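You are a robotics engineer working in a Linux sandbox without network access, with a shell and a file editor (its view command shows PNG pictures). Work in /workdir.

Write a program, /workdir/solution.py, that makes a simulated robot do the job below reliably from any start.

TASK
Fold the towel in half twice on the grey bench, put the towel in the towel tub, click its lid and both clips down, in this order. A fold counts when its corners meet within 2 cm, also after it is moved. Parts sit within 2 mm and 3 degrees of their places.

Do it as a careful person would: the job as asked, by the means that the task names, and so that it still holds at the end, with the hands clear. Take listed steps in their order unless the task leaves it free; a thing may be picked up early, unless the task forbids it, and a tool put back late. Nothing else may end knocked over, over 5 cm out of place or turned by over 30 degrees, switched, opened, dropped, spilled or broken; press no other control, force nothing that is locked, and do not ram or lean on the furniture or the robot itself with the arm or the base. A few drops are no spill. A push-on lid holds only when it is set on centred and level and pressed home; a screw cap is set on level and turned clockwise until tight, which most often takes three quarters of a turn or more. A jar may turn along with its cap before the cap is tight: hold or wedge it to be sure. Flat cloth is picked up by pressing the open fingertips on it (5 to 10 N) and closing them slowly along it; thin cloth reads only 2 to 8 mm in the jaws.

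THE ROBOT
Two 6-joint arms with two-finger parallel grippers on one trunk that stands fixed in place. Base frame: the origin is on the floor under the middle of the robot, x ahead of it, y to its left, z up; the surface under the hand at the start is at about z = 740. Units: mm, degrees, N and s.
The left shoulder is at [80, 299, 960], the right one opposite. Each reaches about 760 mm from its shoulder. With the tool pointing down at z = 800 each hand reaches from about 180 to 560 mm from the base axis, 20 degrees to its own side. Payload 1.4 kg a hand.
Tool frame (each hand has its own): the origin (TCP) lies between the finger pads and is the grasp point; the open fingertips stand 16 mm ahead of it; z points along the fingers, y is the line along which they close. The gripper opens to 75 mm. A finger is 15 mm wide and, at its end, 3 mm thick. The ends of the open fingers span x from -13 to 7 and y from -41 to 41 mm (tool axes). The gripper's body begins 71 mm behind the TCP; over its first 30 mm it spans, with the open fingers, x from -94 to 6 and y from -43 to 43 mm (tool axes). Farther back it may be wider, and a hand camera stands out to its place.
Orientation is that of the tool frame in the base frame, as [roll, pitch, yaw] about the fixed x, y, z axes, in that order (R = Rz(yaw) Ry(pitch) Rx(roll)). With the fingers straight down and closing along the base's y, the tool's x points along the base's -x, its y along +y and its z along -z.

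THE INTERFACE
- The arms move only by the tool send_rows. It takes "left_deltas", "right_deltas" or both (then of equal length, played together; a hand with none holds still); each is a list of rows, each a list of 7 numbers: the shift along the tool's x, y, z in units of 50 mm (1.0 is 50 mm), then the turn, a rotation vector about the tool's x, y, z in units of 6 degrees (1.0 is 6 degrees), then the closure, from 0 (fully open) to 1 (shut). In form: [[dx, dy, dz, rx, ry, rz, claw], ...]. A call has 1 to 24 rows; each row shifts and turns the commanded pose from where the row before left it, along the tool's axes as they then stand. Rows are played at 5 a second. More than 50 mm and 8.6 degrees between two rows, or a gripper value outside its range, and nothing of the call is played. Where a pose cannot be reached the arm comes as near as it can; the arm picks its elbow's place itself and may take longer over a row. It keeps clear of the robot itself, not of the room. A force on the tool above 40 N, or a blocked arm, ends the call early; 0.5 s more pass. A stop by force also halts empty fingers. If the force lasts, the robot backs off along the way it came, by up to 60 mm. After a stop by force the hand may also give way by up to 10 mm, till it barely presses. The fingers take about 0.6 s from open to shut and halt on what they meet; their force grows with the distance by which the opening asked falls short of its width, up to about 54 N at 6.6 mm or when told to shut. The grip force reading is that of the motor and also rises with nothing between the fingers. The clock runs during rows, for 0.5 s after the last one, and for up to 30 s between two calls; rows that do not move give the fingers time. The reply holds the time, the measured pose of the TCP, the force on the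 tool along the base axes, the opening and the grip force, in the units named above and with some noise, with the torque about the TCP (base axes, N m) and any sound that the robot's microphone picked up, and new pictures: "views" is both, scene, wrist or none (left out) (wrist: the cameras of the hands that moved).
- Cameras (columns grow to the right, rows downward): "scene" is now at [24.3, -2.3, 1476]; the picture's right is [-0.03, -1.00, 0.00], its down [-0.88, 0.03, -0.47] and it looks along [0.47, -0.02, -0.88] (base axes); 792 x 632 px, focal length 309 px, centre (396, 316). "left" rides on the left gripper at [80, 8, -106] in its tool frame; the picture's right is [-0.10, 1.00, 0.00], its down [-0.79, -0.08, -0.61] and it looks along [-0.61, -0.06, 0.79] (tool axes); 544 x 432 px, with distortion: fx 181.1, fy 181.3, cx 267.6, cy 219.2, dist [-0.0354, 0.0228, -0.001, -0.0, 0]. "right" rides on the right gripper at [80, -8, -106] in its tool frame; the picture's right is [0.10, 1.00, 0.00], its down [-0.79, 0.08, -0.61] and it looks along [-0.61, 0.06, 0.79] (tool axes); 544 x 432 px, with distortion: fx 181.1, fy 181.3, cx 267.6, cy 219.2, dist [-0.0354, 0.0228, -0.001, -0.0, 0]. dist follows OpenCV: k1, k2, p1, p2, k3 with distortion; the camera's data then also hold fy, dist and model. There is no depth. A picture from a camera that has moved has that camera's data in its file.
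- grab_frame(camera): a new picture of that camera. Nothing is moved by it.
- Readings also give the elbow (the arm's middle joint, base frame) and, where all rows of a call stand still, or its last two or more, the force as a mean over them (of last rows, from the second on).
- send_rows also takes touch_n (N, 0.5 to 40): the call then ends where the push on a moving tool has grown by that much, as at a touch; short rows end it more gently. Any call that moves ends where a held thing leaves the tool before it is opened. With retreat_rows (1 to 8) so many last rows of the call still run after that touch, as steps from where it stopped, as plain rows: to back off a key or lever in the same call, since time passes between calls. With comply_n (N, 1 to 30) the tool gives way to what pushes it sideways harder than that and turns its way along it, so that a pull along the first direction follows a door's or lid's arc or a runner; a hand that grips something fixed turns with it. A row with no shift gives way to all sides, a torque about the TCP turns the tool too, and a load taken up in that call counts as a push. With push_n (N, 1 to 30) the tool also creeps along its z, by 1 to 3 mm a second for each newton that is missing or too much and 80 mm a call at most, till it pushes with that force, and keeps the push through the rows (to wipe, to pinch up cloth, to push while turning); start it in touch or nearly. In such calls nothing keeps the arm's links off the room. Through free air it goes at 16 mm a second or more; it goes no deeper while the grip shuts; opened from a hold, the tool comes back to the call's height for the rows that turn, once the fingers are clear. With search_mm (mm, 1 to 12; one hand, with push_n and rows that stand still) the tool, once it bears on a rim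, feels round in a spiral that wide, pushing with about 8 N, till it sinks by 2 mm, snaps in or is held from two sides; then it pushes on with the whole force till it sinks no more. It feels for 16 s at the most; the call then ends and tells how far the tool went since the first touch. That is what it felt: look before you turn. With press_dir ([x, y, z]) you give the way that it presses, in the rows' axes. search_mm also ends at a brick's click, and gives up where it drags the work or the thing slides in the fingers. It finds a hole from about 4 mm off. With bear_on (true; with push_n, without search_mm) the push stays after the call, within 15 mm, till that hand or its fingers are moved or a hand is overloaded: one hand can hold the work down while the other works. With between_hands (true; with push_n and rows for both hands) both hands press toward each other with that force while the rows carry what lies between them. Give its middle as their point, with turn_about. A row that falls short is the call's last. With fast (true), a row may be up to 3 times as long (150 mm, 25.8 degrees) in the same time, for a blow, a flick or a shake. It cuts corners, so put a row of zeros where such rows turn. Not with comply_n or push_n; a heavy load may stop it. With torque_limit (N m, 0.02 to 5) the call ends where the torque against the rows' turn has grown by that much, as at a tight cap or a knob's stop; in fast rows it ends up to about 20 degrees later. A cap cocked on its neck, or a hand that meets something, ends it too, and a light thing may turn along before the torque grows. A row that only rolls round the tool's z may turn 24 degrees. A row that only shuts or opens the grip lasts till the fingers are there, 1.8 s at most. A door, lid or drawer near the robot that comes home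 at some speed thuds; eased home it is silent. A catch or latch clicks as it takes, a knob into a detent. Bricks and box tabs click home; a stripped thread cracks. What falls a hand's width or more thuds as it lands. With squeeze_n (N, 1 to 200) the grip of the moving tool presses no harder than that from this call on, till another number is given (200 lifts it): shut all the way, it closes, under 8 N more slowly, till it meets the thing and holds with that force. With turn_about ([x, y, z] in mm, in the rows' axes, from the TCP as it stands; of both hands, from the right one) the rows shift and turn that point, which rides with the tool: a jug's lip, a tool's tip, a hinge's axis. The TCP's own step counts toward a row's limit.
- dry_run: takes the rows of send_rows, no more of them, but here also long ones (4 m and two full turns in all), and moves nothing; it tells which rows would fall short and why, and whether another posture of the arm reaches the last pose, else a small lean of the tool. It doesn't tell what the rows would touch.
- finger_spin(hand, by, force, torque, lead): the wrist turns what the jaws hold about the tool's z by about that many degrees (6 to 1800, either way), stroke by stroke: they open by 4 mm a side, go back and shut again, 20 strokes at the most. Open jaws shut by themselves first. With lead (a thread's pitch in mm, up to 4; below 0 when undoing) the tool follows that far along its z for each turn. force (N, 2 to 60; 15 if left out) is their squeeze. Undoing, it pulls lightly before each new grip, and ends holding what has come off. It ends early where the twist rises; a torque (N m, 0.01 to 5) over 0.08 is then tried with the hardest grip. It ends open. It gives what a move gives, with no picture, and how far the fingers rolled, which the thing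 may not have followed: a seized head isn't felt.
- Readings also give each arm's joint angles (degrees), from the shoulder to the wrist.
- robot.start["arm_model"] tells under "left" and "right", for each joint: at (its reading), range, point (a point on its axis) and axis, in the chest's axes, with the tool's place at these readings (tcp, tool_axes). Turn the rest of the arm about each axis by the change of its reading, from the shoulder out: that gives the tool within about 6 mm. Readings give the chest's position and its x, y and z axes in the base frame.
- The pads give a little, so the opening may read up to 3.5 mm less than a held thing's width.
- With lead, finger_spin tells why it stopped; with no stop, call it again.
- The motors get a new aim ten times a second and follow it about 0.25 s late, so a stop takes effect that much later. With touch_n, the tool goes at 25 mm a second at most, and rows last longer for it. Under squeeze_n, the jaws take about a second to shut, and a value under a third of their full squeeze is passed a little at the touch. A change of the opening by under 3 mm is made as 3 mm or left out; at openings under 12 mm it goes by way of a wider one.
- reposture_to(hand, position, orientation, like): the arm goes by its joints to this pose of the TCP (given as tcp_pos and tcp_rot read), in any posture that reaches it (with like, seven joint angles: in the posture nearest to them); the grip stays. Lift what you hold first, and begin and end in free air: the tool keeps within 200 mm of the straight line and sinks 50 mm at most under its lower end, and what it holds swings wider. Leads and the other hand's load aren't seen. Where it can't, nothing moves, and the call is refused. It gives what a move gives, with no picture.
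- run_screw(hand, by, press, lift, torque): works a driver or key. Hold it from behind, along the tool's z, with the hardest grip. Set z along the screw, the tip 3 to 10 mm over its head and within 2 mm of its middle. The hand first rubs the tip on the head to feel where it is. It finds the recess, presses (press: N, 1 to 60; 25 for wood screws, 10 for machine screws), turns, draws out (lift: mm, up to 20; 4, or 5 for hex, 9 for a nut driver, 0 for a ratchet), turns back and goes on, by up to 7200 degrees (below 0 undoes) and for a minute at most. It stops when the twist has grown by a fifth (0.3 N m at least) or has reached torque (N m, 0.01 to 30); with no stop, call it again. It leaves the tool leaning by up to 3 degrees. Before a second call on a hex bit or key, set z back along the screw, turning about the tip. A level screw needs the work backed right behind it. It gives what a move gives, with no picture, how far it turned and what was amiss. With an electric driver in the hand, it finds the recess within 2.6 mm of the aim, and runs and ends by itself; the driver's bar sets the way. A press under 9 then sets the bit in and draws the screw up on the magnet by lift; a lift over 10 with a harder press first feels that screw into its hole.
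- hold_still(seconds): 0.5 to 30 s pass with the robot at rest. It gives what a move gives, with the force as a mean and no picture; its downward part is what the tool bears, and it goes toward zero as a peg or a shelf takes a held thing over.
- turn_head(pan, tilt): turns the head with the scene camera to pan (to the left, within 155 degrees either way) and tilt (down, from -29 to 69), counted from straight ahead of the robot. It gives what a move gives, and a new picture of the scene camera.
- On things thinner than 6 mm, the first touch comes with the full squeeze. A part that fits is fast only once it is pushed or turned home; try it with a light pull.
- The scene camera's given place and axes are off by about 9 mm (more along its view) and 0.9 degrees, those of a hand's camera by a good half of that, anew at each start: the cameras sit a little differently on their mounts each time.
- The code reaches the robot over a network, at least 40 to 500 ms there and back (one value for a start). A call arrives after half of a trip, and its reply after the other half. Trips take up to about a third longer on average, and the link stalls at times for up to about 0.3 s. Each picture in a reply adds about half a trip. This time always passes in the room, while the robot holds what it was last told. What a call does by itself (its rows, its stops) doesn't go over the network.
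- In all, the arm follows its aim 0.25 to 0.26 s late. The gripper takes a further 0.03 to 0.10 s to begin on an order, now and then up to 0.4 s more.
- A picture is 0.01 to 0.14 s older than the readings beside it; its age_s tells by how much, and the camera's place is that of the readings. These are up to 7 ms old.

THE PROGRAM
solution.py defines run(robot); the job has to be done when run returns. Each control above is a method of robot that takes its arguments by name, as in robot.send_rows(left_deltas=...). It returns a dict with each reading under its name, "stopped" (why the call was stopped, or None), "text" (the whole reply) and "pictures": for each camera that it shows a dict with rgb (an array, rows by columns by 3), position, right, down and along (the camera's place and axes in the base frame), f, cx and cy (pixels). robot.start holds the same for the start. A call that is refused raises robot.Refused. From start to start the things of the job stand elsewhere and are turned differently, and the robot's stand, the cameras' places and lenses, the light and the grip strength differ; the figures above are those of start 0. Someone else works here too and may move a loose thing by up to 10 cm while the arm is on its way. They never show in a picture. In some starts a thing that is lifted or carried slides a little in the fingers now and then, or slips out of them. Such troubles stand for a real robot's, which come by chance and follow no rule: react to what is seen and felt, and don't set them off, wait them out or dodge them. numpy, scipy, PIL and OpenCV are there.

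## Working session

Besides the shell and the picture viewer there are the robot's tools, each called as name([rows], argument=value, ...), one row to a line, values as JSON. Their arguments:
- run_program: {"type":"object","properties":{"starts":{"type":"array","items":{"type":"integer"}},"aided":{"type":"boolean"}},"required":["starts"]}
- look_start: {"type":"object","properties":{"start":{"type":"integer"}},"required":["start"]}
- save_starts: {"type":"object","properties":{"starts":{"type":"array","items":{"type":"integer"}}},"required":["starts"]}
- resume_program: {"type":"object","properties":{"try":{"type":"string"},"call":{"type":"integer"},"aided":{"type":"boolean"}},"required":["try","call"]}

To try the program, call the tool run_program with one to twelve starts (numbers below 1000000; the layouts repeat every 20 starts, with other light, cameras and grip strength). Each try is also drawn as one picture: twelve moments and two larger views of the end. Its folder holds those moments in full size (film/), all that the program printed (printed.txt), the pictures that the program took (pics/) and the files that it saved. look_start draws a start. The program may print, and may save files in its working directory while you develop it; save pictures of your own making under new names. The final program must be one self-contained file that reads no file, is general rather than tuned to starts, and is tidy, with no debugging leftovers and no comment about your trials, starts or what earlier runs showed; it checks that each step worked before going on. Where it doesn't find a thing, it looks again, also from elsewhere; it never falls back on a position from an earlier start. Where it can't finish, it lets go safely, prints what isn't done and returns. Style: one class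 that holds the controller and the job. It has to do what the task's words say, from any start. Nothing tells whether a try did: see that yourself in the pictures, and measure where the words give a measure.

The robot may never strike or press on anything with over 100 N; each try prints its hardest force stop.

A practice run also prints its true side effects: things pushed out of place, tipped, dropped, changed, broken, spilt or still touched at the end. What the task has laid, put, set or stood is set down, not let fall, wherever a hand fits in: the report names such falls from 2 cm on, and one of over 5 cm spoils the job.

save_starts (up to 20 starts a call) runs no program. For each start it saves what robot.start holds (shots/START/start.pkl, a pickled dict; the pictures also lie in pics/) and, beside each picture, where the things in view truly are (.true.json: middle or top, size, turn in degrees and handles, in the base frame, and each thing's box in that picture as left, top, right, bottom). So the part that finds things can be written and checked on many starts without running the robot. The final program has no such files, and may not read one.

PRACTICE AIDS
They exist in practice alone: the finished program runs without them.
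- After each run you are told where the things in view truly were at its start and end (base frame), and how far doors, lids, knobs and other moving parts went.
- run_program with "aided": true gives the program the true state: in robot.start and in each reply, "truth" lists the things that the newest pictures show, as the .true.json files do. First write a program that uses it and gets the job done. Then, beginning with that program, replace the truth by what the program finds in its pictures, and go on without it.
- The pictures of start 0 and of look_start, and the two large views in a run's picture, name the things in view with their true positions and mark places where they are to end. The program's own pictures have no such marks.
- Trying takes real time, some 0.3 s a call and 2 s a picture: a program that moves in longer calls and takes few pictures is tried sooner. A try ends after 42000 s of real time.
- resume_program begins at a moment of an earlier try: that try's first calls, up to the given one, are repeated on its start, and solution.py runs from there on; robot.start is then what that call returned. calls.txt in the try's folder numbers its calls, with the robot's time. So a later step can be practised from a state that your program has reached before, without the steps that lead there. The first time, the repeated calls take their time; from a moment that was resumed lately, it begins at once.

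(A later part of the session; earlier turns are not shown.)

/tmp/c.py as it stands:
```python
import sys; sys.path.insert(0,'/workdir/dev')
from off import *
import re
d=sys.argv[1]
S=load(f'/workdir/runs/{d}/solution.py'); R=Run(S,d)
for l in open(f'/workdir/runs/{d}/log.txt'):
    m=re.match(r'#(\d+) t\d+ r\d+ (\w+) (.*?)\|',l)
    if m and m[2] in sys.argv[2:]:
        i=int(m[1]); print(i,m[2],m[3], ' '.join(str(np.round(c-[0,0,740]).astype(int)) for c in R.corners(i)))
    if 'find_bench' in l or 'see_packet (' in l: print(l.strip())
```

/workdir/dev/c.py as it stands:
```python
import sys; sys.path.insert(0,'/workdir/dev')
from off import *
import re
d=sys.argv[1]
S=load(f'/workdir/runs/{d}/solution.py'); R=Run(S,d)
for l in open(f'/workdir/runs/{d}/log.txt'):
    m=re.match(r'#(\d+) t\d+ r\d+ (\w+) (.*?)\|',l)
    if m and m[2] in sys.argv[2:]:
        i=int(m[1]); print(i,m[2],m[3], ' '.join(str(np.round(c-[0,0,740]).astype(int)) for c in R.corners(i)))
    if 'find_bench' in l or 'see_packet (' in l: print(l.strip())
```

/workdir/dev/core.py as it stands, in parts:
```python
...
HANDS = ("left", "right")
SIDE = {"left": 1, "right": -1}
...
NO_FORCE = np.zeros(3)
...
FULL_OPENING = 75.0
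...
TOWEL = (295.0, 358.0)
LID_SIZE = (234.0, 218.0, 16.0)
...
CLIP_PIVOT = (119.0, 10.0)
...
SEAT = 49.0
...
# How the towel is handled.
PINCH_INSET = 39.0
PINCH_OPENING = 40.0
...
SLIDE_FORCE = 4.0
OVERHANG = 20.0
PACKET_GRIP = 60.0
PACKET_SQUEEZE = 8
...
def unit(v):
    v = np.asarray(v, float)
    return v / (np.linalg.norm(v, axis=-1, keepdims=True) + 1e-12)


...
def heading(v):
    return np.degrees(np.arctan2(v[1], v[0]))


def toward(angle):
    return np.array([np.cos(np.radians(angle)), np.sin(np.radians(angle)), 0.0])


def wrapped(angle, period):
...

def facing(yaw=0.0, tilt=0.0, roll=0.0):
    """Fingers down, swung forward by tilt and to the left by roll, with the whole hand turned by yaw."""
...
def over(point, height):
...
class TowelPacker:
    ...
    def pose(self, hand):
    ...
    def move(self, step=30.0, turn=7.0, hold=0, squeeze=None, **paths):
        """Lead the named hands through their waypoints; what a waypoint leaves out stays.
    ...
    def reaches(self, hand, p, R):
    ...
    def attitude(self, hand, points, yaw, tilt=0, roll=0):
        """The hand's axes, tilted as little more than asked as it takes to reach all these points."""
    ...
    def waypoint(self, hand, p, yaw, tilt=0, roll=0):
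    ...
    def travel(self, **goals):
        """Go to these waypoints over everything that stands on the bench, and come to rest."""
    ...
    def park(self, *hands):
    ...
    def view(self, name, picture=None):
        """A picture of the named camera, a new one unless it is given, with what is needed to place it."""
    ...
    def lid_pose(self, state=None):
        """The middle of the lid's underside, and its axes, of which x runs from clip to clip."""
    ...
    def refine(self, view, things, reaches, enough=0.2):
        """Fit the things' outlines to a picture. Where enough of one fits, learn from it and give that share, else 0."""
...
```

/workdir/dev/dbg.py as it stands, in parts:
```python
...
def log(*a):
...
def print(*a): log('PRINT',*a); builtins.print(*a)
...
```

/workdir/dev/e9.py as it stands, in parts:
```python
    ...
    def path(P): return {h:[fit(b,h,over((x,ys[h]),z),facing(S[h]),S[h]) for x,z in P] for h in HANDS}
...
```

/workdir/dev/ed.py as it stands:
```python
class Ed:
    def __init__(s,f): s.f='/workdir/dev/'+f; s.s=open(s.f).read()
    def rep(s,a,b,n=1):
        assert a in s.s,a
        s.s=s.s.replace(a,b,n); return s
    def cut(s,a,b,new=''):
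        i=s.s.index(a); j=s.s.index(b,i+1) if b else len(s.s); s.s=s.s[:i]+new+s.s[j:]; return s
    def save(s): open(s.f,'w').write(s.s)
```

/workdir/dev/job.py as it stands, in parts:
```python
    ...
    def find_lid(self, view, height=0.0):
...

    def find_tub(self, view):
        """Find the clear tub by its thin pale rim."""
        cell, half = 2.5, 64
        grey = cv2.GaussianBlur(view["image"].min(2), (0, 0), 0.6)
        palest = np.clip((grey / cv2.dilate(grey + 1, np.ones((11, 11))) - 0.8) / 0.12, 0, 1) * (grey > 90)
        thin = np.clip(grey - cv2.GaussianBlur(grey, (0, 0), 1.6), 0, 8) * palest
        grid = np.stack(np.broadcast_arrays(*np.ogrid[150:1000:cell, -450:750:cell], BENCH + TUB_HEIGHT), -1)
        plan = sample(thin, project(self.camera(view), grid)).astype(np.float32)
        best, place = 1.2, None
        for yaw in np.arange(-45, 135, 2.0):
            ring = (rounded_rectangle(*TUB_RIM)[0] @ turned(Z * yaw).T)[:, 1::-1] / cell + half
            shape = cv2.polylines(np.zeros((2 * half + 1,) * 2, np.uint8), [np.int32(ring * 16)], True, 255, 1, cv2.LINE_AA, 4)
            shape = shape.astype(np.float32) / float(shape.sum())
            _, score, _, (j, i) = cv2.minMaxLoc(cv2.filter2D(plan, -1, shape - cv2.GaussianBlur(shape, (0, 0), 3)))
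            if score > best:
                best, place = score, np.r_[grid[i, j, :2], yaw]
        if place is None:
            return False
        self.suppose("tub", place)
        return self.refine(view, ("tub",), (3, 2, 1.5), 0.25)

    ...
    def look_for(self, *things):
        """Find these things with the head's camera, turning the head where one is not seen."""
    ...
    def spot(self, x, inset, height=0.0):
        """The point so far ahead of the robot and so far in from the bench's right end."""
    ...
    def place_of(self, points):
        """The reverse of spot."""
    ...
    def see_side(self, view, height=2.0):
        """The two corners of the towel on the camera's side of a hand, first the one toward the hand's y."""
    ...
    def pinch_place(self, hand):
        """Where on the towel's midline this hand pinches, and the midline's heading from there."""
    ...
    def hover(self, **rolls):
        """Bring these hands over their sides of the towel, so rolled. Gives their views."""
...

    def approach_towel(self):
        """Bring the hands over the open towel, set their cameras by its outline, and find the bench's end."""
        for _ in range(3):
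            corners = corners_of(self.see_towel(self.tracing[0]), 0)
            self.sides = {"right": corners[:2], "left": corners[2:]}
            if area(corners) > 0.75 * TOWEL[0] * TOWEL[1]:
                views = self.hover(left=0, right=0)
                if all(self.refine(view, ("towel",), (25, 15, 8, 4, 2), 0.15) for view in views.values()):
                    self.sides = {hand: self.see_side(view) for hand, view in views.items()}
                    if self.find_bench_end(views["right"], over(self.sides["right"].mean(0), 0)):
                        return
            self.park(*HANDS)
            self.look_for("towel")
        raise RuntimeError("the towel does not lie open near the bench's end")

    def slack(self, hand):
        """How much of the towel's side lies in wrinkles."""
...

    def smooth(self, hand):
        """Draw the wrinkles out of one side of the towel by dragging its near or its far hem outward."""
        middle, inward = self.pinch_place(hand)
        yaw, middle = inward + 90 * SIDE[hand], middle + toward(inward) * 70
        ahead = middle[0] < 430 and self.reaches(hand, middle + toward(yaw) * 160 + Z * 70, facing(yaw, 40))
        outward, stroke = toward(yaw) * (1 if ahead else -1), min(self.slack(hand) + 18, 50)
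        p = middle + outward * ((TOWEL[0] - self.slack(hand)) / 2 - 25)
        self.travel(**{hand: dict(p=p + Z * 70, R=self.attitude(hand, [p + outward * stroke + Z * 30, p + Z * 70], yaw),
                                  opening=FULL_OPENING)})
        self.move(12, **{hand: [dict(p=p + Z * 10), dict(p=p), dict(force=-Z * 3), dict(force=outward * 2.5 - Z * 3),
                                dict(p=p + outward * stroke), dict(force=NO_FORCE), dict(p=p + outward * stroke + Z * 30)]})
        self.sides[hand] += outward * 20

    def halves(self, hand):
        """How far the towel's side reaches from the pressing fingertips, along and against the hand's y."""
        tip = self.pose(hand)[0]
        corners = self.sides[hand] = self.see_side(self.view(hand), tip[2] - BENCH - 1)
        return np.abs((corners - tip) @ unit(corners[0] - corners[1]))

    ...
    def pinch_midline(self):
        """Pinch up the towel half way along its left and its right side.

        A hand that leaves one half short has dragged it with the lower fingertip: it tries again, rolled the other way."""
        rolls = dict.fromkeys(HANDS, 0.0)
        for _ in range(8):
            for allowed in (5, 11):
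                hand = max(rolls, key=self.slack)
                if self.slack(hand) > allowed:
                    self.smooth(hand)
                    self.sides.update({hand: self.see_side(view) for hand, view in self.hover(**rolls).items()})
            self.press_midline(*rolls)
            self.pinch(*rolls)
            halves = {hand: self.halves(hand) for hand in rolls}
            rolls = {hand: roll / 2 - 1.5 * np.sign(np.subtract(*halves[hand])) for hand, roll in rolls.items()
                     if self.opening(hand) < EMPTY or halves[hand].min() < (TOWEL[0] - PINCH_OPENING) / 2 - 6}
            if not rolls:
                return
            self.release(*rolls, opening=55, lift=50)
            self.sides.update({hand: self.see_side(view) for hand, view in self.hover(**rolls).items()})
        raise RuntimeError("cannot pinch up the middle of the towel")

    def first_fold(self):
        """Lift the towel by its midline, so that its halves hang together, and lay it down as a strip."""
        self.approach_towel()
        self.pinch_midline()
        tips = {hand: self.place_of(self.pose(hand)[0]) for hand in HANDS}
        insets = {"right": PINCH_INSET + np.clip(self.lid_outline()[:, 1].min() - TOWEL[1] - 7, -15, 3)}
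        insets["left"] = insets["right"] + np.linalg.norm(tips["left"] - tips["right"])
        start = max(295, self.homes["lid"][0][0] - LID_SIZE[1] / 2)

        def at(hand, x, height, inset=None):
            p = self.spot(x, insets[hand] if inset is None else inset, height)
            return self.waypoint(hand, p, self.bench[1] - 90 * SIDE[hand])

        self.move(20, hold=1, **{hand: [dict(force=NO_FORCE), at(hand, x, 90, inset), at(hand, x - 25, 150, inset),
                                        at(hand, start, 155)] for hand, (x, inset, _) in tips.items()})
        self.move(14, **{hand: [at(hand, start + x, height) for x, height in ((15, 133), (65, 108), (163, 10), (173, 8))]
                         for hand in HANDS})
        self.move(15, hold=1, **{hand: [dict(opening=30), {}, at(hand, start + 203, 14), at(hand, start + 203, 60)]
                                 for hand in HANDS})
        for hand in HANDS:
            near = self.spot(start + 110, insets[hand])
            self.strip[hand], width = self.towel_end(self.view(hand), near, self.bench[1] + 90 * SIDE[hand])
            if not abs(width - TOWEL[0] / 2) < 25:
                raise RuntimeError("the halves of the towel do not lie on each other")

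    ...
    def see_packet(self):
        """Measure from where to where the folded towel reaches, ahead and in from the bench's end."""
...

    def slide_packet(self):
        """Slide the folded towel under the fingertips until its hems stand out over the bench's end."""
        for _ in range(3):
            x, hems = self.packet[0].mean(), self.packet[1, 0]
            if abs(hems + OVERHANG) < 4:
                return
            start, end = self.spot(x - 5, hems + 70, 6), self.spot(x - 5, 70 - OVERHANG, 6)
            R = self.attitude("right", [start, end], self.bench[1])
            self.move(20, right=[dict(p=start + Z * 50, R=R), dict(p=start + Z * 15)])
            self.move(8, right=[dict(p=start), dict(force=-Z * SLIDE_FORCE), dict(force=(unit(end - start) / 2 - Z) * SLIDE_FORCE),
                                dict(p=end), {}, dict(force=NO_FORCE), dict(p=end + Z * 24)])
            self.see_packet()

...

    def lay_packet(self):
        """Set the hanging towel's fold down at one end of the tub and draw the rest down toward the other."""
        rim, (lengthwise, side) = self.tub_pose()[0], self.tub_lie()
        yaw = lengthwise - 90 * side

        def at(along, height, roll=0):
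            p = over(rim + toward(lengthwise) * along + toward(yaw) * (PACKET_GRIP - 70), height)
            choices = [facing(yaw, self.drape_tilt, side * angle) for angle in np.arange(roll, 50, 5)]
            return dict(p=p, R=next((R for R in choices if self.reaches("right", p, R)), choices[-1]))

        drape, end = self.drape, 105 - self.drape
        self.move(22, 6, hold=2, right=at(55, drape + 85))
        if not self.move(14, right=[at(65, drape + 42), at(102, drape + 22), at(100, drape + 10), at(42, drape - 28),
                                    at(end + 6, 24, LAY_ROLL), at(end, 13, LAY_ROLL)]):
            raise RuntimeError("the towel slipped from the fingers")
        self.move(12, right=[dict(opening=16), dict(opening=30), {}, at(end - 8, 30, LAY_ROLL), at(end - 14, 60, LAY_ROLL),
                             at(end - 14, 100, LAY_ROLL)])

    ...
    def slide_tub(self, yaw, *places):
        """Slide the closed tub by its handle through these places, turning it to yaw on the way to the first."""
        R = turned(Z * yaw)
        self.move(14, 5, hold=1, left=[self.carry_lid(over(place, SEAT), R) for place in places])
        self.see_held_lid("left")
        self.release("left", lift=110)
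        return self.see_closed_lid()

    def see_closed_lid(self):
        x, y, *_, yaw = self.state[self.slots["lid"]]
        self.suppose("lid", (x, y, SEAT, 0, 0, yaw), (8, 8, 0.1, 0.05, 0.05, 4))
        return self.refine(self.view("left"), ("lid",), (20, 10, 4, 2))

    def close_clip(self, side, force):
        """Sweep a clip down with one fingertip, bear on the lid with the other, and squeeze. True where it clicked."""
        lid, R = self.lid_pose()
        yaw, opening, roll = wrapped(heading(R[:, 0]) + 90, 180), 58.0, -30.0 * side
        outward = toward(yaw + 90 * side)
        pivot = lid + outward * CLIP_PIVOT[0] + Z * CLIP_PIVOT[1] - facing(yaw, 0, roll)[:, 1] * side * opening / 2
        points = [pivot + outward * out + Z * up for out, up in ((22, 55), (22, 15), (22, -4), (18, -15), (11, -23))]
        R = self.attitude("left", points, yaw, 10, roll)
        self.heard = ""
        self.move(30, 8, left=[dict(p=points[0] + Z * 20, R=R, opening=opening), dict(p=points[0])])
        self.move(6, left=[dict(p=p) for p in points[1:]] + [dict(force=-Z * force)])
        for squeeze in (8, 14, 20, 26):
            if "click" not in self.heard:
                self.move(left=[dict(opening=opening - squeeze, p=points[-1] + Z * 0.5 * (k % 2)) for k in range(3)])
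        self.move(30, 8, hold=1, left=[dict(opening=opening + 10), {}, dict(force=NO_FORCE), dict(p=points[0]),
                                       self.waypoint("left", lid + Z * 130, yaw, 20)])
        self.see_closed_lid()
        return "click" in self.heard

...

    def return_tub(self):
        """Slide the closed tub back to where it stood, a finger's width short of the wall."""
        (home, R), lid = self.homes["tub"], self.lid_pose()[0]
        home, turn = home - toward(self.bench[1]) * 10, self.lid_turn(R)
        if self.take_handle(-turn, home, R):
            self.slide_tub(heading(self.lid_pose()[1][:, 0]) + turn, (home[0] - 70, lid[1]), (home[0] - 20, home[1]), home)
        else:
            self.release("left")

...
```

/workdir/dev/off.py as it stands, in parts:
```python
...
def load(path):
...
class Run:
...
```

```bash
cd /workdir/dev && for s in 22 23 25 27 28 29 33 34 36 39; do echo == $s; python3 c.py 018_start$s take_packet lay_packet | grep -E "^[0-9]" | sed -n '3,7p' | cut -c1-170 | sed 's/  */ /g'; done
```

```text
== 22
50 take_packet r(385 -393 6.8) e7 o4.5 [ 321 -413 7] [ 325 -412 2] [ 326 -419 14] [ 324 -425 12]
51 take_packet r(380 -303 243) e5 o4.5 [ 317 -319 250] [ 322 -322 249] [ 323 -299 264] [ 316 -307 264]
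59 lay_packet r(366 -50 243) e5 o4.5 [306 -68 249] [311 -71 248] [312 -47 263] [306 -53 263]
62 lay_packet r(377 -161 14.1) e3 o4.8 [ 316 -188 19] [ 319 -188 14] [ 322 -188 29] [ 316 -192 25]
64 lay_packet r(373 -177 94) e7 o29.8 [ 314 -195 8] [ 316 -193 5] [ 317 -198 11] [ 314 -201 10]
== 23
57 take_packet r(388 -397 6.7) e7 o7.0 [ 321 -422 9] [ 325 -419 3] [ 327 -418 14] [ 325 -424 12]
58 take_packet r(384 -306 244) e4 o4.4 [ 320 -303 262] [ 323 -311 258] [ 328 -294 262] [ 324 -299 266]
66 lay_packet r(389 -67 246) e2 o4.4 [331 -68 262] [334 -77 257] [338 -58 262] [334 -64 265]
69 lay_packet r(398 -176 15.1) e4 o4.8 [ 338 -204 29] [ 344 -210 19] [ 343 -183 39] [ 342 -203 31]
71 lay_packet r(395 -192 96) e4 o29.6 [ 337 -217 9] [ 340 -215 5] [ 342 -212 12] [ 339 -215 10]
== 25
45 take_packet r(383 -256 6.0) e6 o4.6 [ 321 -256 7] [ 328 -255 4] [ 325 -248 11] [ 324 -254 11]
46 take_packet r(385 -164 253) e5 o4.4 [ 323 -145 254] [ 327 -154 255] [ 331 -130 250] [ 329 -131 252]
54 lay_packet r(459 -46 257) e1 o4.4 [434 -95 254] [453 -95 260] [428 -90 251] [434 -93 250]
57 lay_packet r(343 -43 17.7) e7 o4.4 [ 331 -100 16] [336 -94 20] [330 -97 5] [329 -97 10]
59 lay_packet r(325 -45 96) e4 o30.4 [ 325 -103 7] [328 -97 10] [ 326 -100 5] [ 324 -101 7]
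== 27
45 take_packet r(385 -355 4.2) e4 o6.9 [ 320 -375 9] [ 325 -374 5] [ 324 -368 14] [ 319 -374 11]
46 take_packet r(386 -263 237) e5 o4.8 [ 320 -261 259] [ 324 -269 256] [ 324 -255 256] [ 318 -256 258]
54 lay_packet r(442 -133 241) e2 o4.8 [ 427 -186 262] [ 436 -182 260] [ 423 -184 258] [ 423 -189 260]
57 lay_packet r(338 -129 14.3) e3 o4.8 [ 309 -183 32] [ 323 -180 37] [ 304 -182 26] [ 304 -184 29]
59 lay_packet r(320 -131 96) e4 o29.7 [ 297 -186 8] [ 299 -181 11] [ 291 -186 5] [ 292 -189 6]
== 28
41 take_packet r(390 -355 6.8) e6 o4.8 [ 329 -363 8] [ 334 -362 5] [ 337 -357 15] [ 335 -364 15]
42 take_packet r(388 -263 248) e5 o4.8 [ 322 -255 255] [ 327 -262 255] [ 332 -242 253] [ 329 -244 257]
50 lay_packet r(444 -77 251) e2 o4.8 [ 431 -135 254] [ 440 -130 256] [ 423 -128 251] [ 425 -130 256]
53 lay_packet r(330 -77 17.4) e6 o4.4 [ 315 -140 13] [ 320 -133 23] [ 308 -131 10] [ 306 -132 14]
55 lay_packet r(312 -81 98) e3 o29.6 [ 311 -141 8] [ 313 -136 10] [ 303 -134 5] [ 300 -136 7]
== 29
49 take_packet r(384 -242 7.7) e7 o4.2 [ 316 -259 8] [ 321 -254 1] [ 317 -259 14] [ 314 -265 14]
50 take_packet r(382 -150 252) e4 o4.2 [ 317 -168 258] [ 323 -175 252] [ 318 -144 259] [ 314 -164 266]
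58 lay_packet r(384 35 257) e3 o4.2 [336 -3 253] [343 -6 247] [326 32 260] [333 -4 260]
61 lay_packet r(390 -81 19.2) e9 o4.6 [ 334 -107 20] [ 338 -108 8] [ 333 -102 24] [ 330 -107 25]
63 lay_packet r(387 -99 98) e2 o29.6 [ 331 -115 9] [ 334 -111 5] [ 330 -109 12] [ 326 -116 11]
== 33
51 take_packet r(388 -257 5.8) e5 o4.7 [ 325 -267 7] [ 329 -266 5] [ 335 -257 20] [ 334 -266 17]
52 take_packet r(386 -165 247) e3 o4.6 [ 316 -158 257] [ 320 -164 256] [ 329 -137 253] [ 326 -141 259]
60 lay_packet r(470 -45 249) e2 o4.6 [450 -98 257] [462 -95 258] [434 -85 245] [442 -91 254]
63 lay_packet r(361 -43 18.6) e7 o4.9 [ 337 -101 21] [340 -97 23] [332 -90 12] [330 -92 15]
65 lay_packet r(341 -46 98) e3 o29.9 [ 333 -104 7] [ 336 -101 10] [330 -94 5] [328 -97 7]
== 34
41 take_packet r(394 -351 6.5) e6 o4.8 [ 332 -367 8] [ 335 -365 4] [ 338 -361 18] [ 335 -367 13]
42 take_packet r(394 -259 246) e2 o4.5 [ 328 -256 256] [ 331 -265 255] [ 339 -235 255] [ 334 -239 258]
50 lay_packet r(458 -76 249) e2 o4.5 [ 447 -140 255] [ 461 -138 256] [ 421 -120 246] [ 424 -126 252]
53 lay_packet r(353 -73 21.1) e12 o4.5 [ 330 -137 20] [ 338 -132 30] [ 323 -128 22] [ 323 -127 24]
55 lay_packet r(330 -77 97) e3 o30.0 [ 327 -141 8] [ 329 -139 11] [ 315 -135 5] [ 315 -135 7]
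== 36
45 take_packet r(391 -307 1.8) e2 o6.6 [ 327 -319 6] [ 330 -317 1] [ 330 -319 13] [ 326 -323 11]
46 take_packet r(392 -213 248) e2 o4.6 [ 327 -224 262] [ 330 -228 260] [ 328 -193 266] [ 323 -213 268]
54 lay_packet r(372 -8.5 251) e2 o4.6 [306 -24 261] [310 -27 259] [308 8 269] [302 -10 268]
57 lay_packet r(375 -120 17.4) e6 o4.6 [ 309 -140 24] [ 311 -140 20] [ 310 -129 36] [ 306 -135 33]
59 lay_packet r(372 -138 98) e3 o29.7 [ 306 -147 9] [ 307 -146 5] [ 308 -146 12] [ 304 -149 11]
== 39
65 take_packet r(385 -405 4.9) e6 o4.8 [ 335 -423 4] [ 339 -418 3] [ 341 -415 22] [ 339 -422 15]
66 take_packet r(385 -313 240) e6 o4.7 [ 333 -332 257] [ 337 -332 253] [ 338 -284 258] [ 330 -294 263]
74 lay_packet r(375 -90 247) e3 o4.7 [ 314 -104 262] [ 319 -107 258] [322 -65 262] [315 -77 267]
77 lay_packet r(379 -195 15.7) e6 o4.7 [ 321 -218 25] [ 324 -215 22] [ 324 -194 39] [ 323 -210 33]
79 lay_packet r(377 -214 98) e3 o29.7 [ 318 -223 8] [ 321 -220 5] [ 324 -218 13] [ 321 -222 9]
```

```bash
cd /workdir/dev && for s in 23 27 29 25 33; do echo == $s; python3 c.py 018_start$s second_fold see_packet | grep -E "^[0-9]" | sed -n '2,9p' | cut -c1-170 | sed 's/  */ /g'; done; python3 pm.py 3 - 0.9 018/27:39,43 018/23:50,54 018/29:42 018/25:42
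```

```text
== 23
30 second_fold r(404 -259 110) e2 o4.1 [ 321 -394 7] [ 325 -391 1] [ 346 -234 108] [ 339 -235 111]
32 second_fold r(400 -359 10.9) e2 o4.1 [ 321 -393 7] [ 325 -389 1] [ 336 -338 16] [ 330 -342 25]
33 second_fold r(400 -413 66) e5 o36.3 [ 320 -425 -5] [ 324 -420 -8] [ 328 -424 9] [ 323 -427 -4]
34 see_packet r(420 -296 110) e1 o74.7 [ 320 -425 -5] [ 324 -420 -8] [ 328 -424 9] [ 323 -427 -4]
38 see_packet r(428 -335 109) e2 o74.7 [ 320 -420 2] [ 324 -416 -2] [ 327 -417 7] [ 323 -422 4]
42 see_packet r(426 -329 109) e2 o74.7 [ 319 -418 3] [ 323 -413 -2] [ 325 -414 7] [ 322 -420 4]
== 27
28 second_fold r(405 -225 109) e3 o4.2 [ 322 -351 6] [ 325 -350 1] [ 337 -195 109] [ 332 -193 112]
30 second_fold r(404 -311 16.0) e5 o4.1 [ 322 -351 6] [ 325 -350 1] [ 333 -287 15] [ 326 -289 21]
31 second_fold r(400 -367 67) e4 o36.1 [ 319 -375 -11] [ 322 -372 -14] [ 325 -373 10] [ 318 -375 -6]
32 see_packet r(423 -250 111) e2 o74.5 [ 319 -375 -11] [ 322 -372 -14] [ 325 -373 10] [ 318 -375 -6]
36 see_packet r(424 -296 109) e2 o74.5 [ 319 -372 0] [ 322 -370 -5] [ 323 -366 11] [ 317 -371 3]
== 29
30 second_fold r(409 -100 108) e2 o4.2 [ 318 -238 7] [ 322 -232 1] [348 -80 119] [343 -78 127]
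32 second_fold r(401 -196 13.3) e4 o4.1 [ 318 -237 7] [ 322 -232 1] [ 336 -179 30] [ 328 -185 40]
33 second_fold r(398 -253 69) e2 o36.0 [ 315 -254 7] [ 319 -249 1] [ 317 -253 19] [ 312 -262 13]
34 see_packet r(419 -136 112) e3 o74.5 [ 315 -254 7] [ 319 -249 1] [ 317 -253 19] [ 312 -262 13]
== 25
28 second_fold r(410 -116 107) e4 o3.9 [ 327 -235 6] [ 332 -234 1] [354 -82 121] [349 -81 124]
30 second_fold r(404 -195 13.6) e4 o3.9 [ 324 -236 6] [ 329 -235 1] [ 344 -166 30] [ 341 -168 35]
31 second_fold r(400 -255 68) e2 o35.9 [ 320 -255 5] [ 326 -254 1] [ 326 -248 8] [ 323 -255 7]
32 see_packet r(422 -137 112) e3 o74.5 [ 320 -255 5] [ 326 -254 1] [ 326 -248 8] [ 323 -255 7]
36 see_packet r(426 -185 111) e2 o74.5 [ 320 -251 5] [ 326 -250 1] [ 325 -244 8] [ 322 -251 7]
== 33
32 second_fold r(397 -122 108) e4 o4.2 [ 326 -244 6] [ 329 -243 1] [336 -89 117] [332 -88 122]
34 second_fold r(407 -204 14.2) e4 o4.2 [ 327 -244 6] [ 330 -243 1] [ 343 -179 24] [ 340 -181 31]
35 second_fold r(402 -260 68) e4 o36.2 [ 323 -262 6] [ 326 -261 1] [ 334 -257 12] [ 331 -265 6]
36 see_packet r(423 -142 111) e3 o75.0 [ 323 -262 6] [ 326 -261 1] [ 334 -257 12] [ 331 -265 6]
```

View /workdir/pics/z.png

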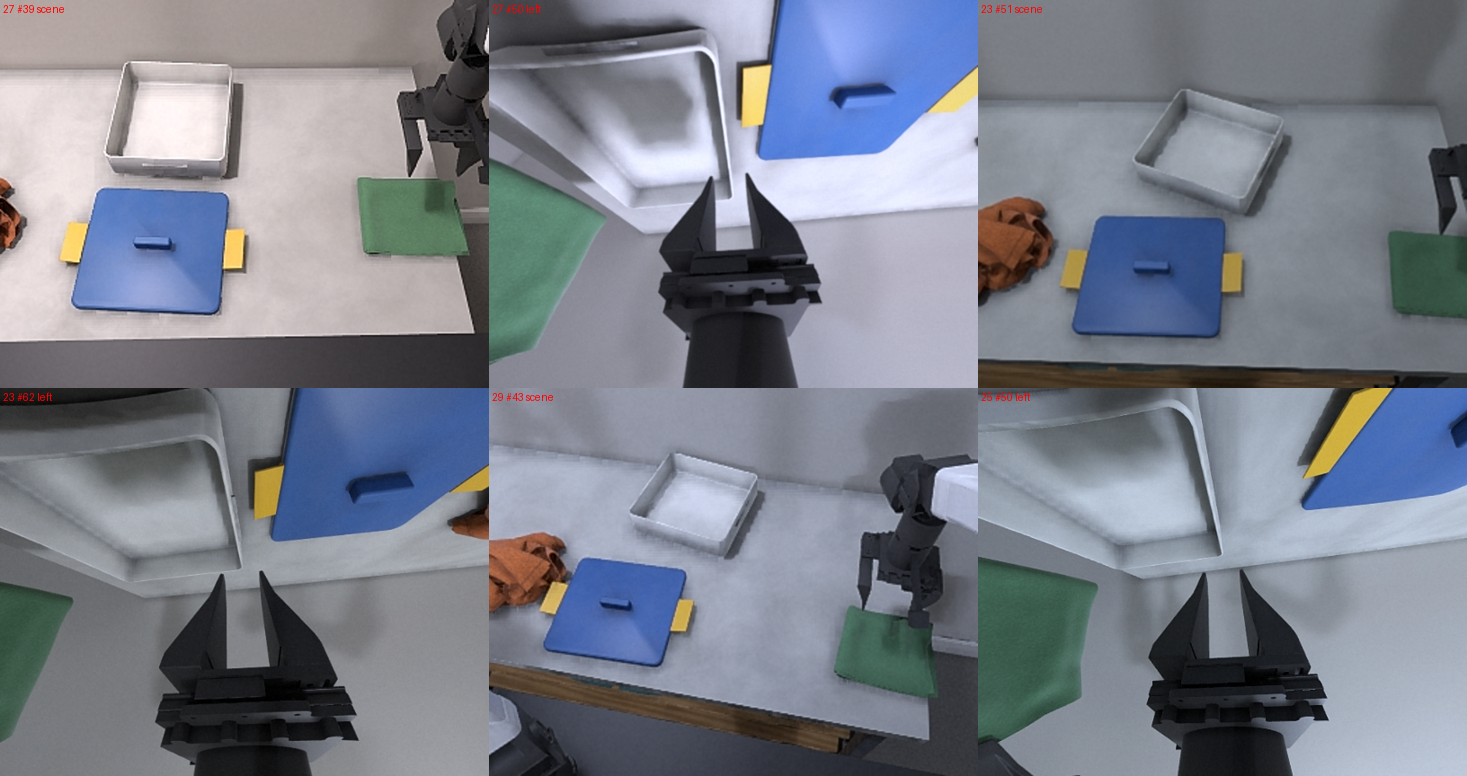

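```bash
cd /workdir/dev && cat > fb.py <<'E'
# corner spread at each see_packet (on the bench, hands off) and at the end
import sys,re,glob; sys.path.insert(0,'/workdir/dev')
from off import *
from scipy.spatial.distance import pdist
for b in sys.argv[1:]:
  for d in sorted(glob.glob(f'/workdir/runs/{b}_start*'),key=lambda d:int(d.split('start')[1])):
    try: L=pickle.load(open(d+'/log.pkl','rb')); txt=open(d+'/log.txt').read()
    except Exception: continue
    if isinstance(L,tuple): L=L[0]
    def C(i): return np.array(next(x for _,_,r in L[i::-1] for x in r.get('truth') or [] if x['name']=='towel')['own_corners'])
    sp=re.findall(r'#(\d+) t\d+ r\d+ see_packet',txt)
    if sp: print(d.split('/')[-1],'bench',[int(pdist(C(int(i))).max()) for i in sp],'z',C(int(sp[-1]))[:,2]-740,'end',int(pdist(C(len(L)-1)).max()),'open',re.findall(r'take_packet +r\S+ \S+ \S+ e\d+ o(\S+)',txt)[2:])
E
python3 fb.py 013 014 015 016 017 018
```

```text
013_start0 bench [20] z [-10. -14.   6.  -6.] end 18 open ['4.3']
013_start1 bench [32] z [-21. -28.   1. -28.] end 62 open ['5.0']
013_start2 bench [18] z [-6. -9.  7. -3.] end 9 open ['4.6']
013_start7 bench [33] z [  0. -23.   9.   4.] end 17 open ['3.6']
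013_start12 bench [21] z [-13. -16.   0. -12.] end 11 open ['4.3']
013_start15 bench [28] z [-24. -25.  -3. -21.] end 28 open []
013_start17 bench [78] z [-41. -43.   8.  12.] end 129 open ['1.7']
013_start18 bench [20] z [ 2. -2. 17.  6.] end 20 open []
015_start1 bench [19, 19] z [6. 1. 9. 5.] end 15 open ['7.1', '4.7']
015_start4 bench [11, 11] z [5. 0. 9. 6.] end 11 open ['5.2', '5.0']
015_start5 bench [18, 14, 15] z [ 3.  1. 13.  6.] end 25 open ['3.1', '3.1']
015_start6 bench [9, 11] z [ 2. -3.  8.  3.] end 16 open ['6.6', '4.8']
015_start8 bench [15, 15, 15, 15] z [3. 1. 9. 5.] end 34 open ['4.3', '4.3']
015_start10 bench [35, 34, 34] z [  4.   1.  10. -10.] end 21 open ['2.4', '75.0', '75.0', '24.0', '2.4', '75.0', '75.0', '24.0', '2.8', '74.8', '74.8', '21.8', '7.2', '6.0']
015_start11 bench [15, 12] z [ 2.  0. 10.  5.] end 12 open ['4.8', '4.4']
015_start14 bench [41] z [ 5.  1. 21.  4.] end 41 open []
018_start22 bench [16, 17, 17] z [4. 1. 8. 5.] end 8 open ['4.5', '4.5']
018_start23 bench [17, 9, 9] z [ 3. -2.  7.  4.] end 8 open ['7.0', '4.4']
018_start25 bench [9, 9] z [5. 1. 8. 7.] end 7 open ['4.6', '4.4']
018_start27 bench [24, 16] z [ 0. -5. 11.  3.] end 12 open ['6.9', '4.8']
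018_start28 bench [10] z [6. 1. 9. 6.] end 13 open ['4.8', '4.8']
018_start29 bench [19] z [ 7.  1. 19. 13.] end 10 open ['4.2', '4.2']
018_start30 bench [16] z [ 5.  1. 14.  6.] end 107 open ['3.5', '3.5']
018_start33 bench [14] z [ 6.  1. 12.  6.] end 10 open ['4.7', '4.6']
018_start34 bench [15] z [ 6.  1. 16.  6.] end 16 open ['4.8', '4.5']
018_start36 bench [13, 12] z [ 4. -1. 11.  5.] end 7 open ['6.6', '4.6']
018_start39 bench [13, 10, 10] z [3. 1. 9. 5.] end 9 open ['4.8', '4.7']
```

```bash
cd /workdir/dev && cmp job.py job_018.py && cmp core.py core_018.py && python3 - <<'E'
from ed import Ed
e=Ed('job.py')
e.cut('    def smooth(self, hand):','    def halves(self, hand):','''    def drag_towel(self, hand, p, shift):
        """Drag the open towel under the fingertips from p by this shift; the other hand makes room if it is free."""
        place, inward = self.pinch_place(hand)
        above = place + Z * 70
        R = self.attitude(hand, [above, p + Z * 70, p + shift + Z * 30], inward + 90 * SIDE[hand])
        paths = {other: dict(p=self.aim[other]["p"] + (-30, 90 * SIDE[other], 60)) for other in HANDS if self.aim[other]["opening"]}
        paths[hand] = [dict(p=above, R=R, opening=FULL_OPENING), dict(p=p + Z * 70)]
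        self.move(40, 8, hold=1, **paths)
        self.move(12, **{hand: [dict(p=p + Z * 10), dict(p=p), dict(force=-Z * 3), dict(force=unit(shift) * 2.5 - Z * 3),
                                dict(p=p + shift), dict(force=NO_FORCE), dict(p=p + shift + Z * 30)]})
        self.move(40, **{hand: dict(p=above)})

    def draw_near(self):
        """Drag the towel by its near hem where it lies too far off; the bench reaches at least as near as the lid."""
        near, far = np.mean([self.sides["right"], self.sides["left"][::-1]], 0)
        p = over(near + unit(far - near) * 25, 1)
        stroke = min((near[0] + far[0]) / 2 - TOWEL_REACH, p[0] - self.homes["lid"][0][0] + LID_SIZE[1] / 2)
        if stroke > 30:
            self.drag_towel("right", p - Y * 20, -X * stroke)
            self.sides = {hand: side - X * (stroke - 12) for hand, side in self.sides.items()}
            self.see_sides(left=0, right=0)

    def smooth(self, hand):
        """Draw the wrinkles out of one side of the towel by dragging its near or its far hem outward."""
        middle, inward = self.pinch_place(hand)
        yaw, middle = inward + 90 * SIDE[hand], middle + toward(inward) * 70
        ahead = middle[0] < TOWEL_REACH + 20 and self.reaches(hand, middle + toward(yaw) * 160 + Z * 70, facing(yaw, 40))
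        outward = toward(yaw) * (1 if ahead else -1)
        self.drag_towel(hand, middle + outward * ((TOWEL[0] - self.slack(hand)) / 2 - 25), outward * min(self.slack(hand) + 18, 50))
        self.sides[hand] += outward * 20

''')
e.rep('''    def approach_towel(self):''','''    def see_sides(self, **rolls):
        self.sides.update({hand: self.see_side(view) for hand, view in self.hover(**rolls).items()})

    def approach_towel(self):''')
e.rep('''                    self.sides.update({hand: self.see_side(view) for hand, view in self.hover(**rolls).items()})
''','''                    self.see_sides(**rolls)
''')
e.rep('''lift=50)
            self.sides.update({hand: self.see_side(view) for hand, view in self.hover(**rolls).items()})
''','''lift=50)
            self.see_sides(**rolls)
''')
e.rep('''        self.approach_towel()
        self.pinch_midline()''','''        self.approach_towel()
        self.draw_near()
        self.pinch_midline()''')
e.save()
Ed('core.py').rep('PINCH_INSET = 39.0','TOWEL_REACH = 410.0\nPINCH_INSET = 39.0').save()
E
python3 - <<'E'
import sys; sys.path.insert(0,'/workdir/dev')
from off import *
import os
os.system('cat /workdir/dev/core.py /workdir/dev/job.py > /tmp/m.py'); S=load('/tmp/m.py'); R=Run(S,'018_start35'); b=R.b
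print(pickle.loads(R.snaps[6])['sides'])
def tilt(h,p,yaw,t=0,roll=0):
    try: A=b.attitude(h,p,yaw,t,roll)
    except RuntimeError: return -1
    return int(round(np.degrees(np.arcsin(A[:,2]@S.toward(yaw)))))
print('left pinch tilt: rows y, cols x=380..520')
for y in(-80,-50,-20,20,60,120): print(y,[tilt('left',[np.array([x,y,791.])],-90) for x in range(380,530,20)])
print('clips: rows tub y, cols tub x=380..480')
for y in(20,60,100,140,180,220):
    o=[]
    for h,s in(('left',1),('right',-1)):
        o.append([tilt(h,[np.array([x,y+s*(94+out),813.+up]) for out,up in((22,55),(11,-23))],0,10,-30*s) for x in range(380,490,20)])
    print(y,o)
E
python3 pm.py 3 - 0.9 018/35:4,9,12 018/23:4,12,14
```

```text
{'left': array([[678.9,   7.5, 742. ],
       [384.7,  15.3, 742. ]]), 'right': array([[ 379.8, -339.7,  742. ],
       [ 663.4, -343.1,  742. ]])}
left pinch tilt: rows y, cols x=380..520
-80 [6, 9, 12, 18, 21, 27, 33, 39]
-50 [0, 0, 6, 9, 15, 21, 27, 33]
-20 [0, 0, 0, 3, 9, 15, 21, 27]
20 [0, 0, 0, 0, 0, 6, 12, 18]
60 [0, 0, 0, 0, 0, 0, 3, 12]
120 [0, 0, 0, 0, 0, 0, 0, 0]
clips: rows tub y, cols tub x=380..480
20 [[10, 10, 10, 10, 10, 10], [10, 10, 10, 10, 10, 10]]
60 [[10, 10, 10, 10, 10, 10], [10, 10, 10, 10, 10, 10]]
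100 [[10, 10, 10, 10, 10, 10], [10, 10, 10, 10, 10, 10]]
140 [[10, 10, 10, 10, 10, 10], [10, 10, 10, 10, 10, 10]]
180 [[10, 10, 10, 10, 10, 10], [10, 10, 10, 10, 10, 10]]
220 [[10, 10, 10, 10, 10, 10], [10, 10, 10, 10, 10, 10]]
```

View /workdir/pics/z.png

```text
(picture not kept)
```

```bash
cd /workdir/dev && grep -n "def drag_towel\|def draw_near\|def see_sides\|def close_clip\|TOWEL_REACH =" job.py core.py && python3 - <<'E'
from ed import Ed
e=Ed('job.py')
e.cut('    def slide_packet(self):','    def lay_packet(self):','''    def slide_packet(self, overhang=OVERHANG):
        """Slide the folded towel under the fingertips until its hems, on average, stand out so far over the bench's end."""
        for _ in range(3):
            x, hems = self.packet[0].mean(), self.packet[1, 1] - PACKET_LENGTH
            if abs(hems + overhang) < 3.5:
                return
            start, end = self.spot(x - 5, hems + 66, 6), self.spot(x - 5, 66 - overhang, 6)
            R = self.attitude("right", [start, end], self.bench[1])
            self.move(20, right=[dict(p=start + Z * 50, R=R), dict(p=start + Z * 15)])
            self.move(8, right=[dict(p=start), dict(force=-Z * SLIDE_FORCE), dict(force=(unit(end - start) / 2 - Z) * SLIDE_FORCE),
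                                dict(p=end), {}, dict(force=NO_FORCE), dict(p=end + Z * 24)])
            self.see_packet()

    def take_packet(self):
        """Grip all four layers by their faces where they overhang the bench, and let the towel hang."""
        yaw = self.bench[1]

        def way(*places):
            return [self.waypoint("right", self.spot(x, inset, height), yaw, self.drape_tilt, roll) for inset, height, roll in places]

        for more, height in ((4, 2), (8, 0), (0, -3), (0, 0)):
            x = self.packet[0, 0] + PACKET_GRIP
            p, outside = self.spot(x, -4, height), self.spot(x, -36, height)
            R = self.attitude("right", [p, outside], yaw, 15, 55)
            self.move(35, 8, right=[dict(p=outside + Z * 60, R=R, opening=FULL_OPENING), dict(p=outside)])
            self.move(10, right=[dict(p=p - Z * 2), {}] + [dict(p=p - Z * opening / 30, opening=opening) for opening in (60, 48, 36, 24)])
            self.move(hold=4, squeeze=PACKET_SQUEEZE, right=dict(opening=0))
            self.drape = self.packet[1, 1] - self.place_of(self.pose("right")[0])[1]
            self.drape_tilt = np.degrees(np.arcsin(R[:, 2] @ toward(yaw)))
            if FOUR_LAYERS < self.opening("right") < 15 and self.move(18, right=way((0, 25, 50))):
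                if self.opening("right") > FOUR_LAYERS:
                    break
            self.move(10, right=[dict(p=p + Z * 4, R=R), dict(opening=30), {}, dict(p=outside)])
            self.see_packet()
            self.slide_packet(OVERHANG + more)
        else:
            raise RuntimeError("cannot grip all layers of the folded towel")
        if not self.move(18, right=way((22, 80, 25), (90, 155, 0), (120, self.drape + 30, 0), (90, self.drape + 85, 0))):
            raise RuntimeError("the towel slipped from the fingers")

''')
e.rep('''    def see_closed_lid(self):
        x, y, *_, yaw''','''    def see_closed_lid(self, hand):
        x, y, *_, yaw''').rep('''        return self.refine(self.view("left"), ("lid",), (20, 10, 4, 2))''','''        return self.refine(self.view(hand), ("lid",), (20, 10, 4, 2))''')
e.rep('''        return self.see_closed_lid()
''','''        return self.see_closed_lid("left")
''')
e.cut('    def close_clip(self, side, force):','    def return_tub(self):','''    def close_clip(self, hand, force):
        """Sweep the clip on this hand's side down with one fingertip, bear on the lid with the other, and squeeze.

        True where it clicked."""
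        side, opening, lid = SIDE[hand], 58.0, self.lid_pose()[0]
        lookout = self.waypoint(hand, lid + Y * side * 40 + Z * 130, self.bench[1], 20)
        self.travel(**{hand: dict(lookout, opening=opening)})
        if not self.see_closed_lid(hand):
            self.park(hand)
            self.look_for("closed_lid")
            return False
        lid, R = self.lid_pose()
        yaw, roll = wrapped(heading(R[:, 0]) + 90, 180), -30.0 * side
        outward = toward(yaw + 90 * side)
        pivot = lid + outward * CLIP_PIVOT[0] + Z * CLIP_PIVOT[1] - facing(yaw, 0, roll)[:, 1] * side * opening / 2
        points = [pivot + outward * out + Z * up for out, up in ((22, 55), (22, 15), (22, -4), (18, -15), (11, -23))]
        self.heard = ""
        self.move(30, 8, **{hand: [dict(p=points[0] + Z * 20, R=self.attitude(hand, points, yaw, 10, roll)), dict(p=points[0])]})
        self.move(6, squeeze=200, **{hand: [dict(p=p) for p in points[1:]] + [dict(force=-Z * force)]})
        for squeeze in (8, 14, 20, 26):
            if "click" not in self.heard:
                self.move(**{hand: [dict(opening=opening - squeeze, p=points[-1] + Z * 0.5 * (k % 2)) for k in range(3)]})
        self.move(30, 8, **{hand: [dict(opening=opening + 10), {}, dict(force=NO_FORCE), dict(p=points[0] + Z * 40)]})
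        return "click" in self.heard

    def close_clips(self):
        """Bring the tub in front of the robot, with a clip to either side, and close them."""
        (lid, R), (x, y, _) = self.lid_pose(), self.homes["lid"][0]
        yaw = heading(R[:, 0])
        self.slide_tub(yaw + wrapped(self.bench[1] + 135 - yaw, 180) - 45, (max(410, x + 40), min(y - 50, 100)))
        for hand in HANDS:
            if not any(self.close_clip(hand, force) for force in (16, 20, 24, 28)):
                raise RuntimeError(f"the {hand} clip does not click down")
            self.park(hand)

''')
e.rep('''    def find_tub(self, view):''','''    def find_closed_lid(self, view):
        return self.find_lid(view, SEAT)

    def find_tub(self, view):''')
e.save()
Ed('core.py').rep('OVERHANG = 20.0','PACKET_LENGTH = 175.0\nOVERHANG = 17.0\nFOUR_LAYERS = 3.85').save()
E
python3 mock.py
```

```text
job.py:152:    def see_sides(self, **rolls):
job.py:174:    def drag_towel(self, hand, p, shift):
job.py:186:    def draw_near(self):
job.py:533:    def close_clip(self, side, force):
job.py:552:    def close_clips(self):
core.py:48:TOWEL_REACH = 410.0
Stopped: the right clip does not click down. Not done: click both clips down, slide the tub back.
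0 t277 home [-198. -184.] 13 ['lay_packet: T*[380. -65.] tilt 15/14', 'set_lid: lid [  0.  -0. -51.] 0']
Stopped: the right clip does not click down. Not done: click both clips down, slide the tub back.
1 t276 home [-190. -141.] 5 ['lay_packet: T*[380. -40.] tilt 15/14', 'set_lid: lid [  0.  -0. -51.] 0']
Stopped: the right clip does not click down. Not done: click both clips down, slide the tub back.
2 t276 home [-159.  -20.] -2 ['lay_packet: T*[ 380. -114.] tilt 15/14', 'set_lid: lid [ -0.   0. -51.] 0']
Stopped: the right clip does not click down. Not done: click both clips down, slide the tub back.
3 t294 home [-223.  -54.] 21 ['second_fold: jump left [480.7 -40.2 887.8] [ -1.4 -16.5  30.1 -13.4   2.4   5.7]', 'lay_packet: T*[ 399. -138.] tilt 15/14', 'set_lid: lid [ -0.   0. -51.] 0']
Stopped: the right clip does not click down. Not done: click both clips down, slide the tub back.
4 t276 home [-189.  -61.] -6 ['lay_packet: T*[ 380. -125.] tilt 15/14', 'set_lid: lid [ -0.   0. -51.] 0']
Stopped: the right clip does not click down. Not done: click both clips down, slide the tub back.
5 t284 home [-252. -278.] -82 ['park: stand left [341.7 113.6 895.3]', 'lay_packet: T*[390. -30.] tilt 15/14', 'set_lid: lid [ -0.   0. -51.] -0']
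Stopped: the right clip does not click down. Not done: click both clips down, slide the tub back.
6 t280 home [-204.  -60.] -78 ['lay_packet: T*[ 380. -108.] tilt 15/14', 'set_lid: lid [ -0.   0. -51.] -0']
Stopped: the right clip does not click down. Not done: click both clips down, slide the tub back.
7 t279 home [-185.  -38.] -87 ['lay_packet: T*[ 380. -126.] tilt 15/14', 'set_lid: lid [ -0.   0. -51.] -0']
Stopped: the right clip does not click down. Not done: click both clips down, slide the tub back.
8 t282 home [-192. -166.] -87 ['lay_packet: T*[380. -73.] tilt 15/14', 'set_lid: lid [ -0.   0. -51.] -0']
Stopped: the right clip does not click down. Not done: click both clips down, slide the tub back.
9 t294 home [-233. -231.] 10 ['lay_packet: T*[394. -30.] tilt 15/14', 'set_lid: lid [ -0.   0. -51.] 0']
Stopped: the right clip does not click down. Not done: click both clips down, slide the tub back.
10 t276 home [-174.  -93.] -3 ['lay_packet: T*[ 380. -133.] tilt 15/14', 'set_lid: lid [ -0.   0. -51.] 0']
Stopped: the right clip does not click down. Not done: click both clips down, slide the tub back.
11 t296 home [-226.  -90.] -81 ['lay_packet: T*[ 397. -102.] tilt 15/14', 'set_lid: lid [ -0.   0. -51.] -0']
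Stopped: the right clip does not click down. Not done: click both clips down, slide the tub back.
12 t277 home [-192. -213.] -9 ['lay_packet: T*[380. -65.] tilt 15/14', 'set_lid: lid [  0.  -0. -51.] 0']
Stopped: the right clip does not click down. Not done: click both clips down, slide the tub back.
13 t283 home [-216. -228.] -83 ['lay_packet: T*[397. -30.] tilt 15/14', 'set_lid: lid [ -0.   0. -51.] -0']
Stopped: the right clip does not click down. Not done: click both clips down, slide the tub back.
14 t281 home [-223. -103.] -99 ['lay_packet: T*[390. -71.] tilt 15/14', 'set_lid: lid [ -0.   0. -51.] -0']
Stopped: the right clip does not click down. Not done: click both clips down, slide the tub back.
15 t297 home [-227. -151.] -96 ['second_fold: jump left [503.6   5.7 887.8] [ -1.3 -16.7  30.6 -14.5   2.4   6.1]', 'lay_packet: T*[439. -97.] tilt 15/14', 'set_lid: lid [ -0.   0. -51.] -0']
Stopped: the right clip does not click down. Not done: click both clips down, slide the tub back.
16 t276 home [-190. -167.] -5 ['lay_packet: T*[380. -65.] tilt 15/14', 'set_lid: lid [  0.  -0. -51.] 0']
Stopped: the right clip does not click down. Not done: click both clips down, slide the tub back.
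17 t279 home [-197.  -86.] -6 ['lay_packet: T*[ 380. -138.] tilt 15/14', 'set_lid: lid [ -0.   0. -51.] 0']
Stopped: the right clip does not click down. Not done: click both clips down, slide the tub back.
18 t294 home [-216. -309.] 11 ['lay_packet: T*[400. -30.] tilt 15/14', 'set_lid: lid [ -0.   0. -51.] 0']
Stopped: the right clip does not click down. Not done: click both clips down, slide the tub back.
19 t277 home [-210.  -55.] 2 ['lay_packet: T*[ 380. -145.] tilt 15/14', 'set_lid: lid [ -0.   0. -51.] 0']
```

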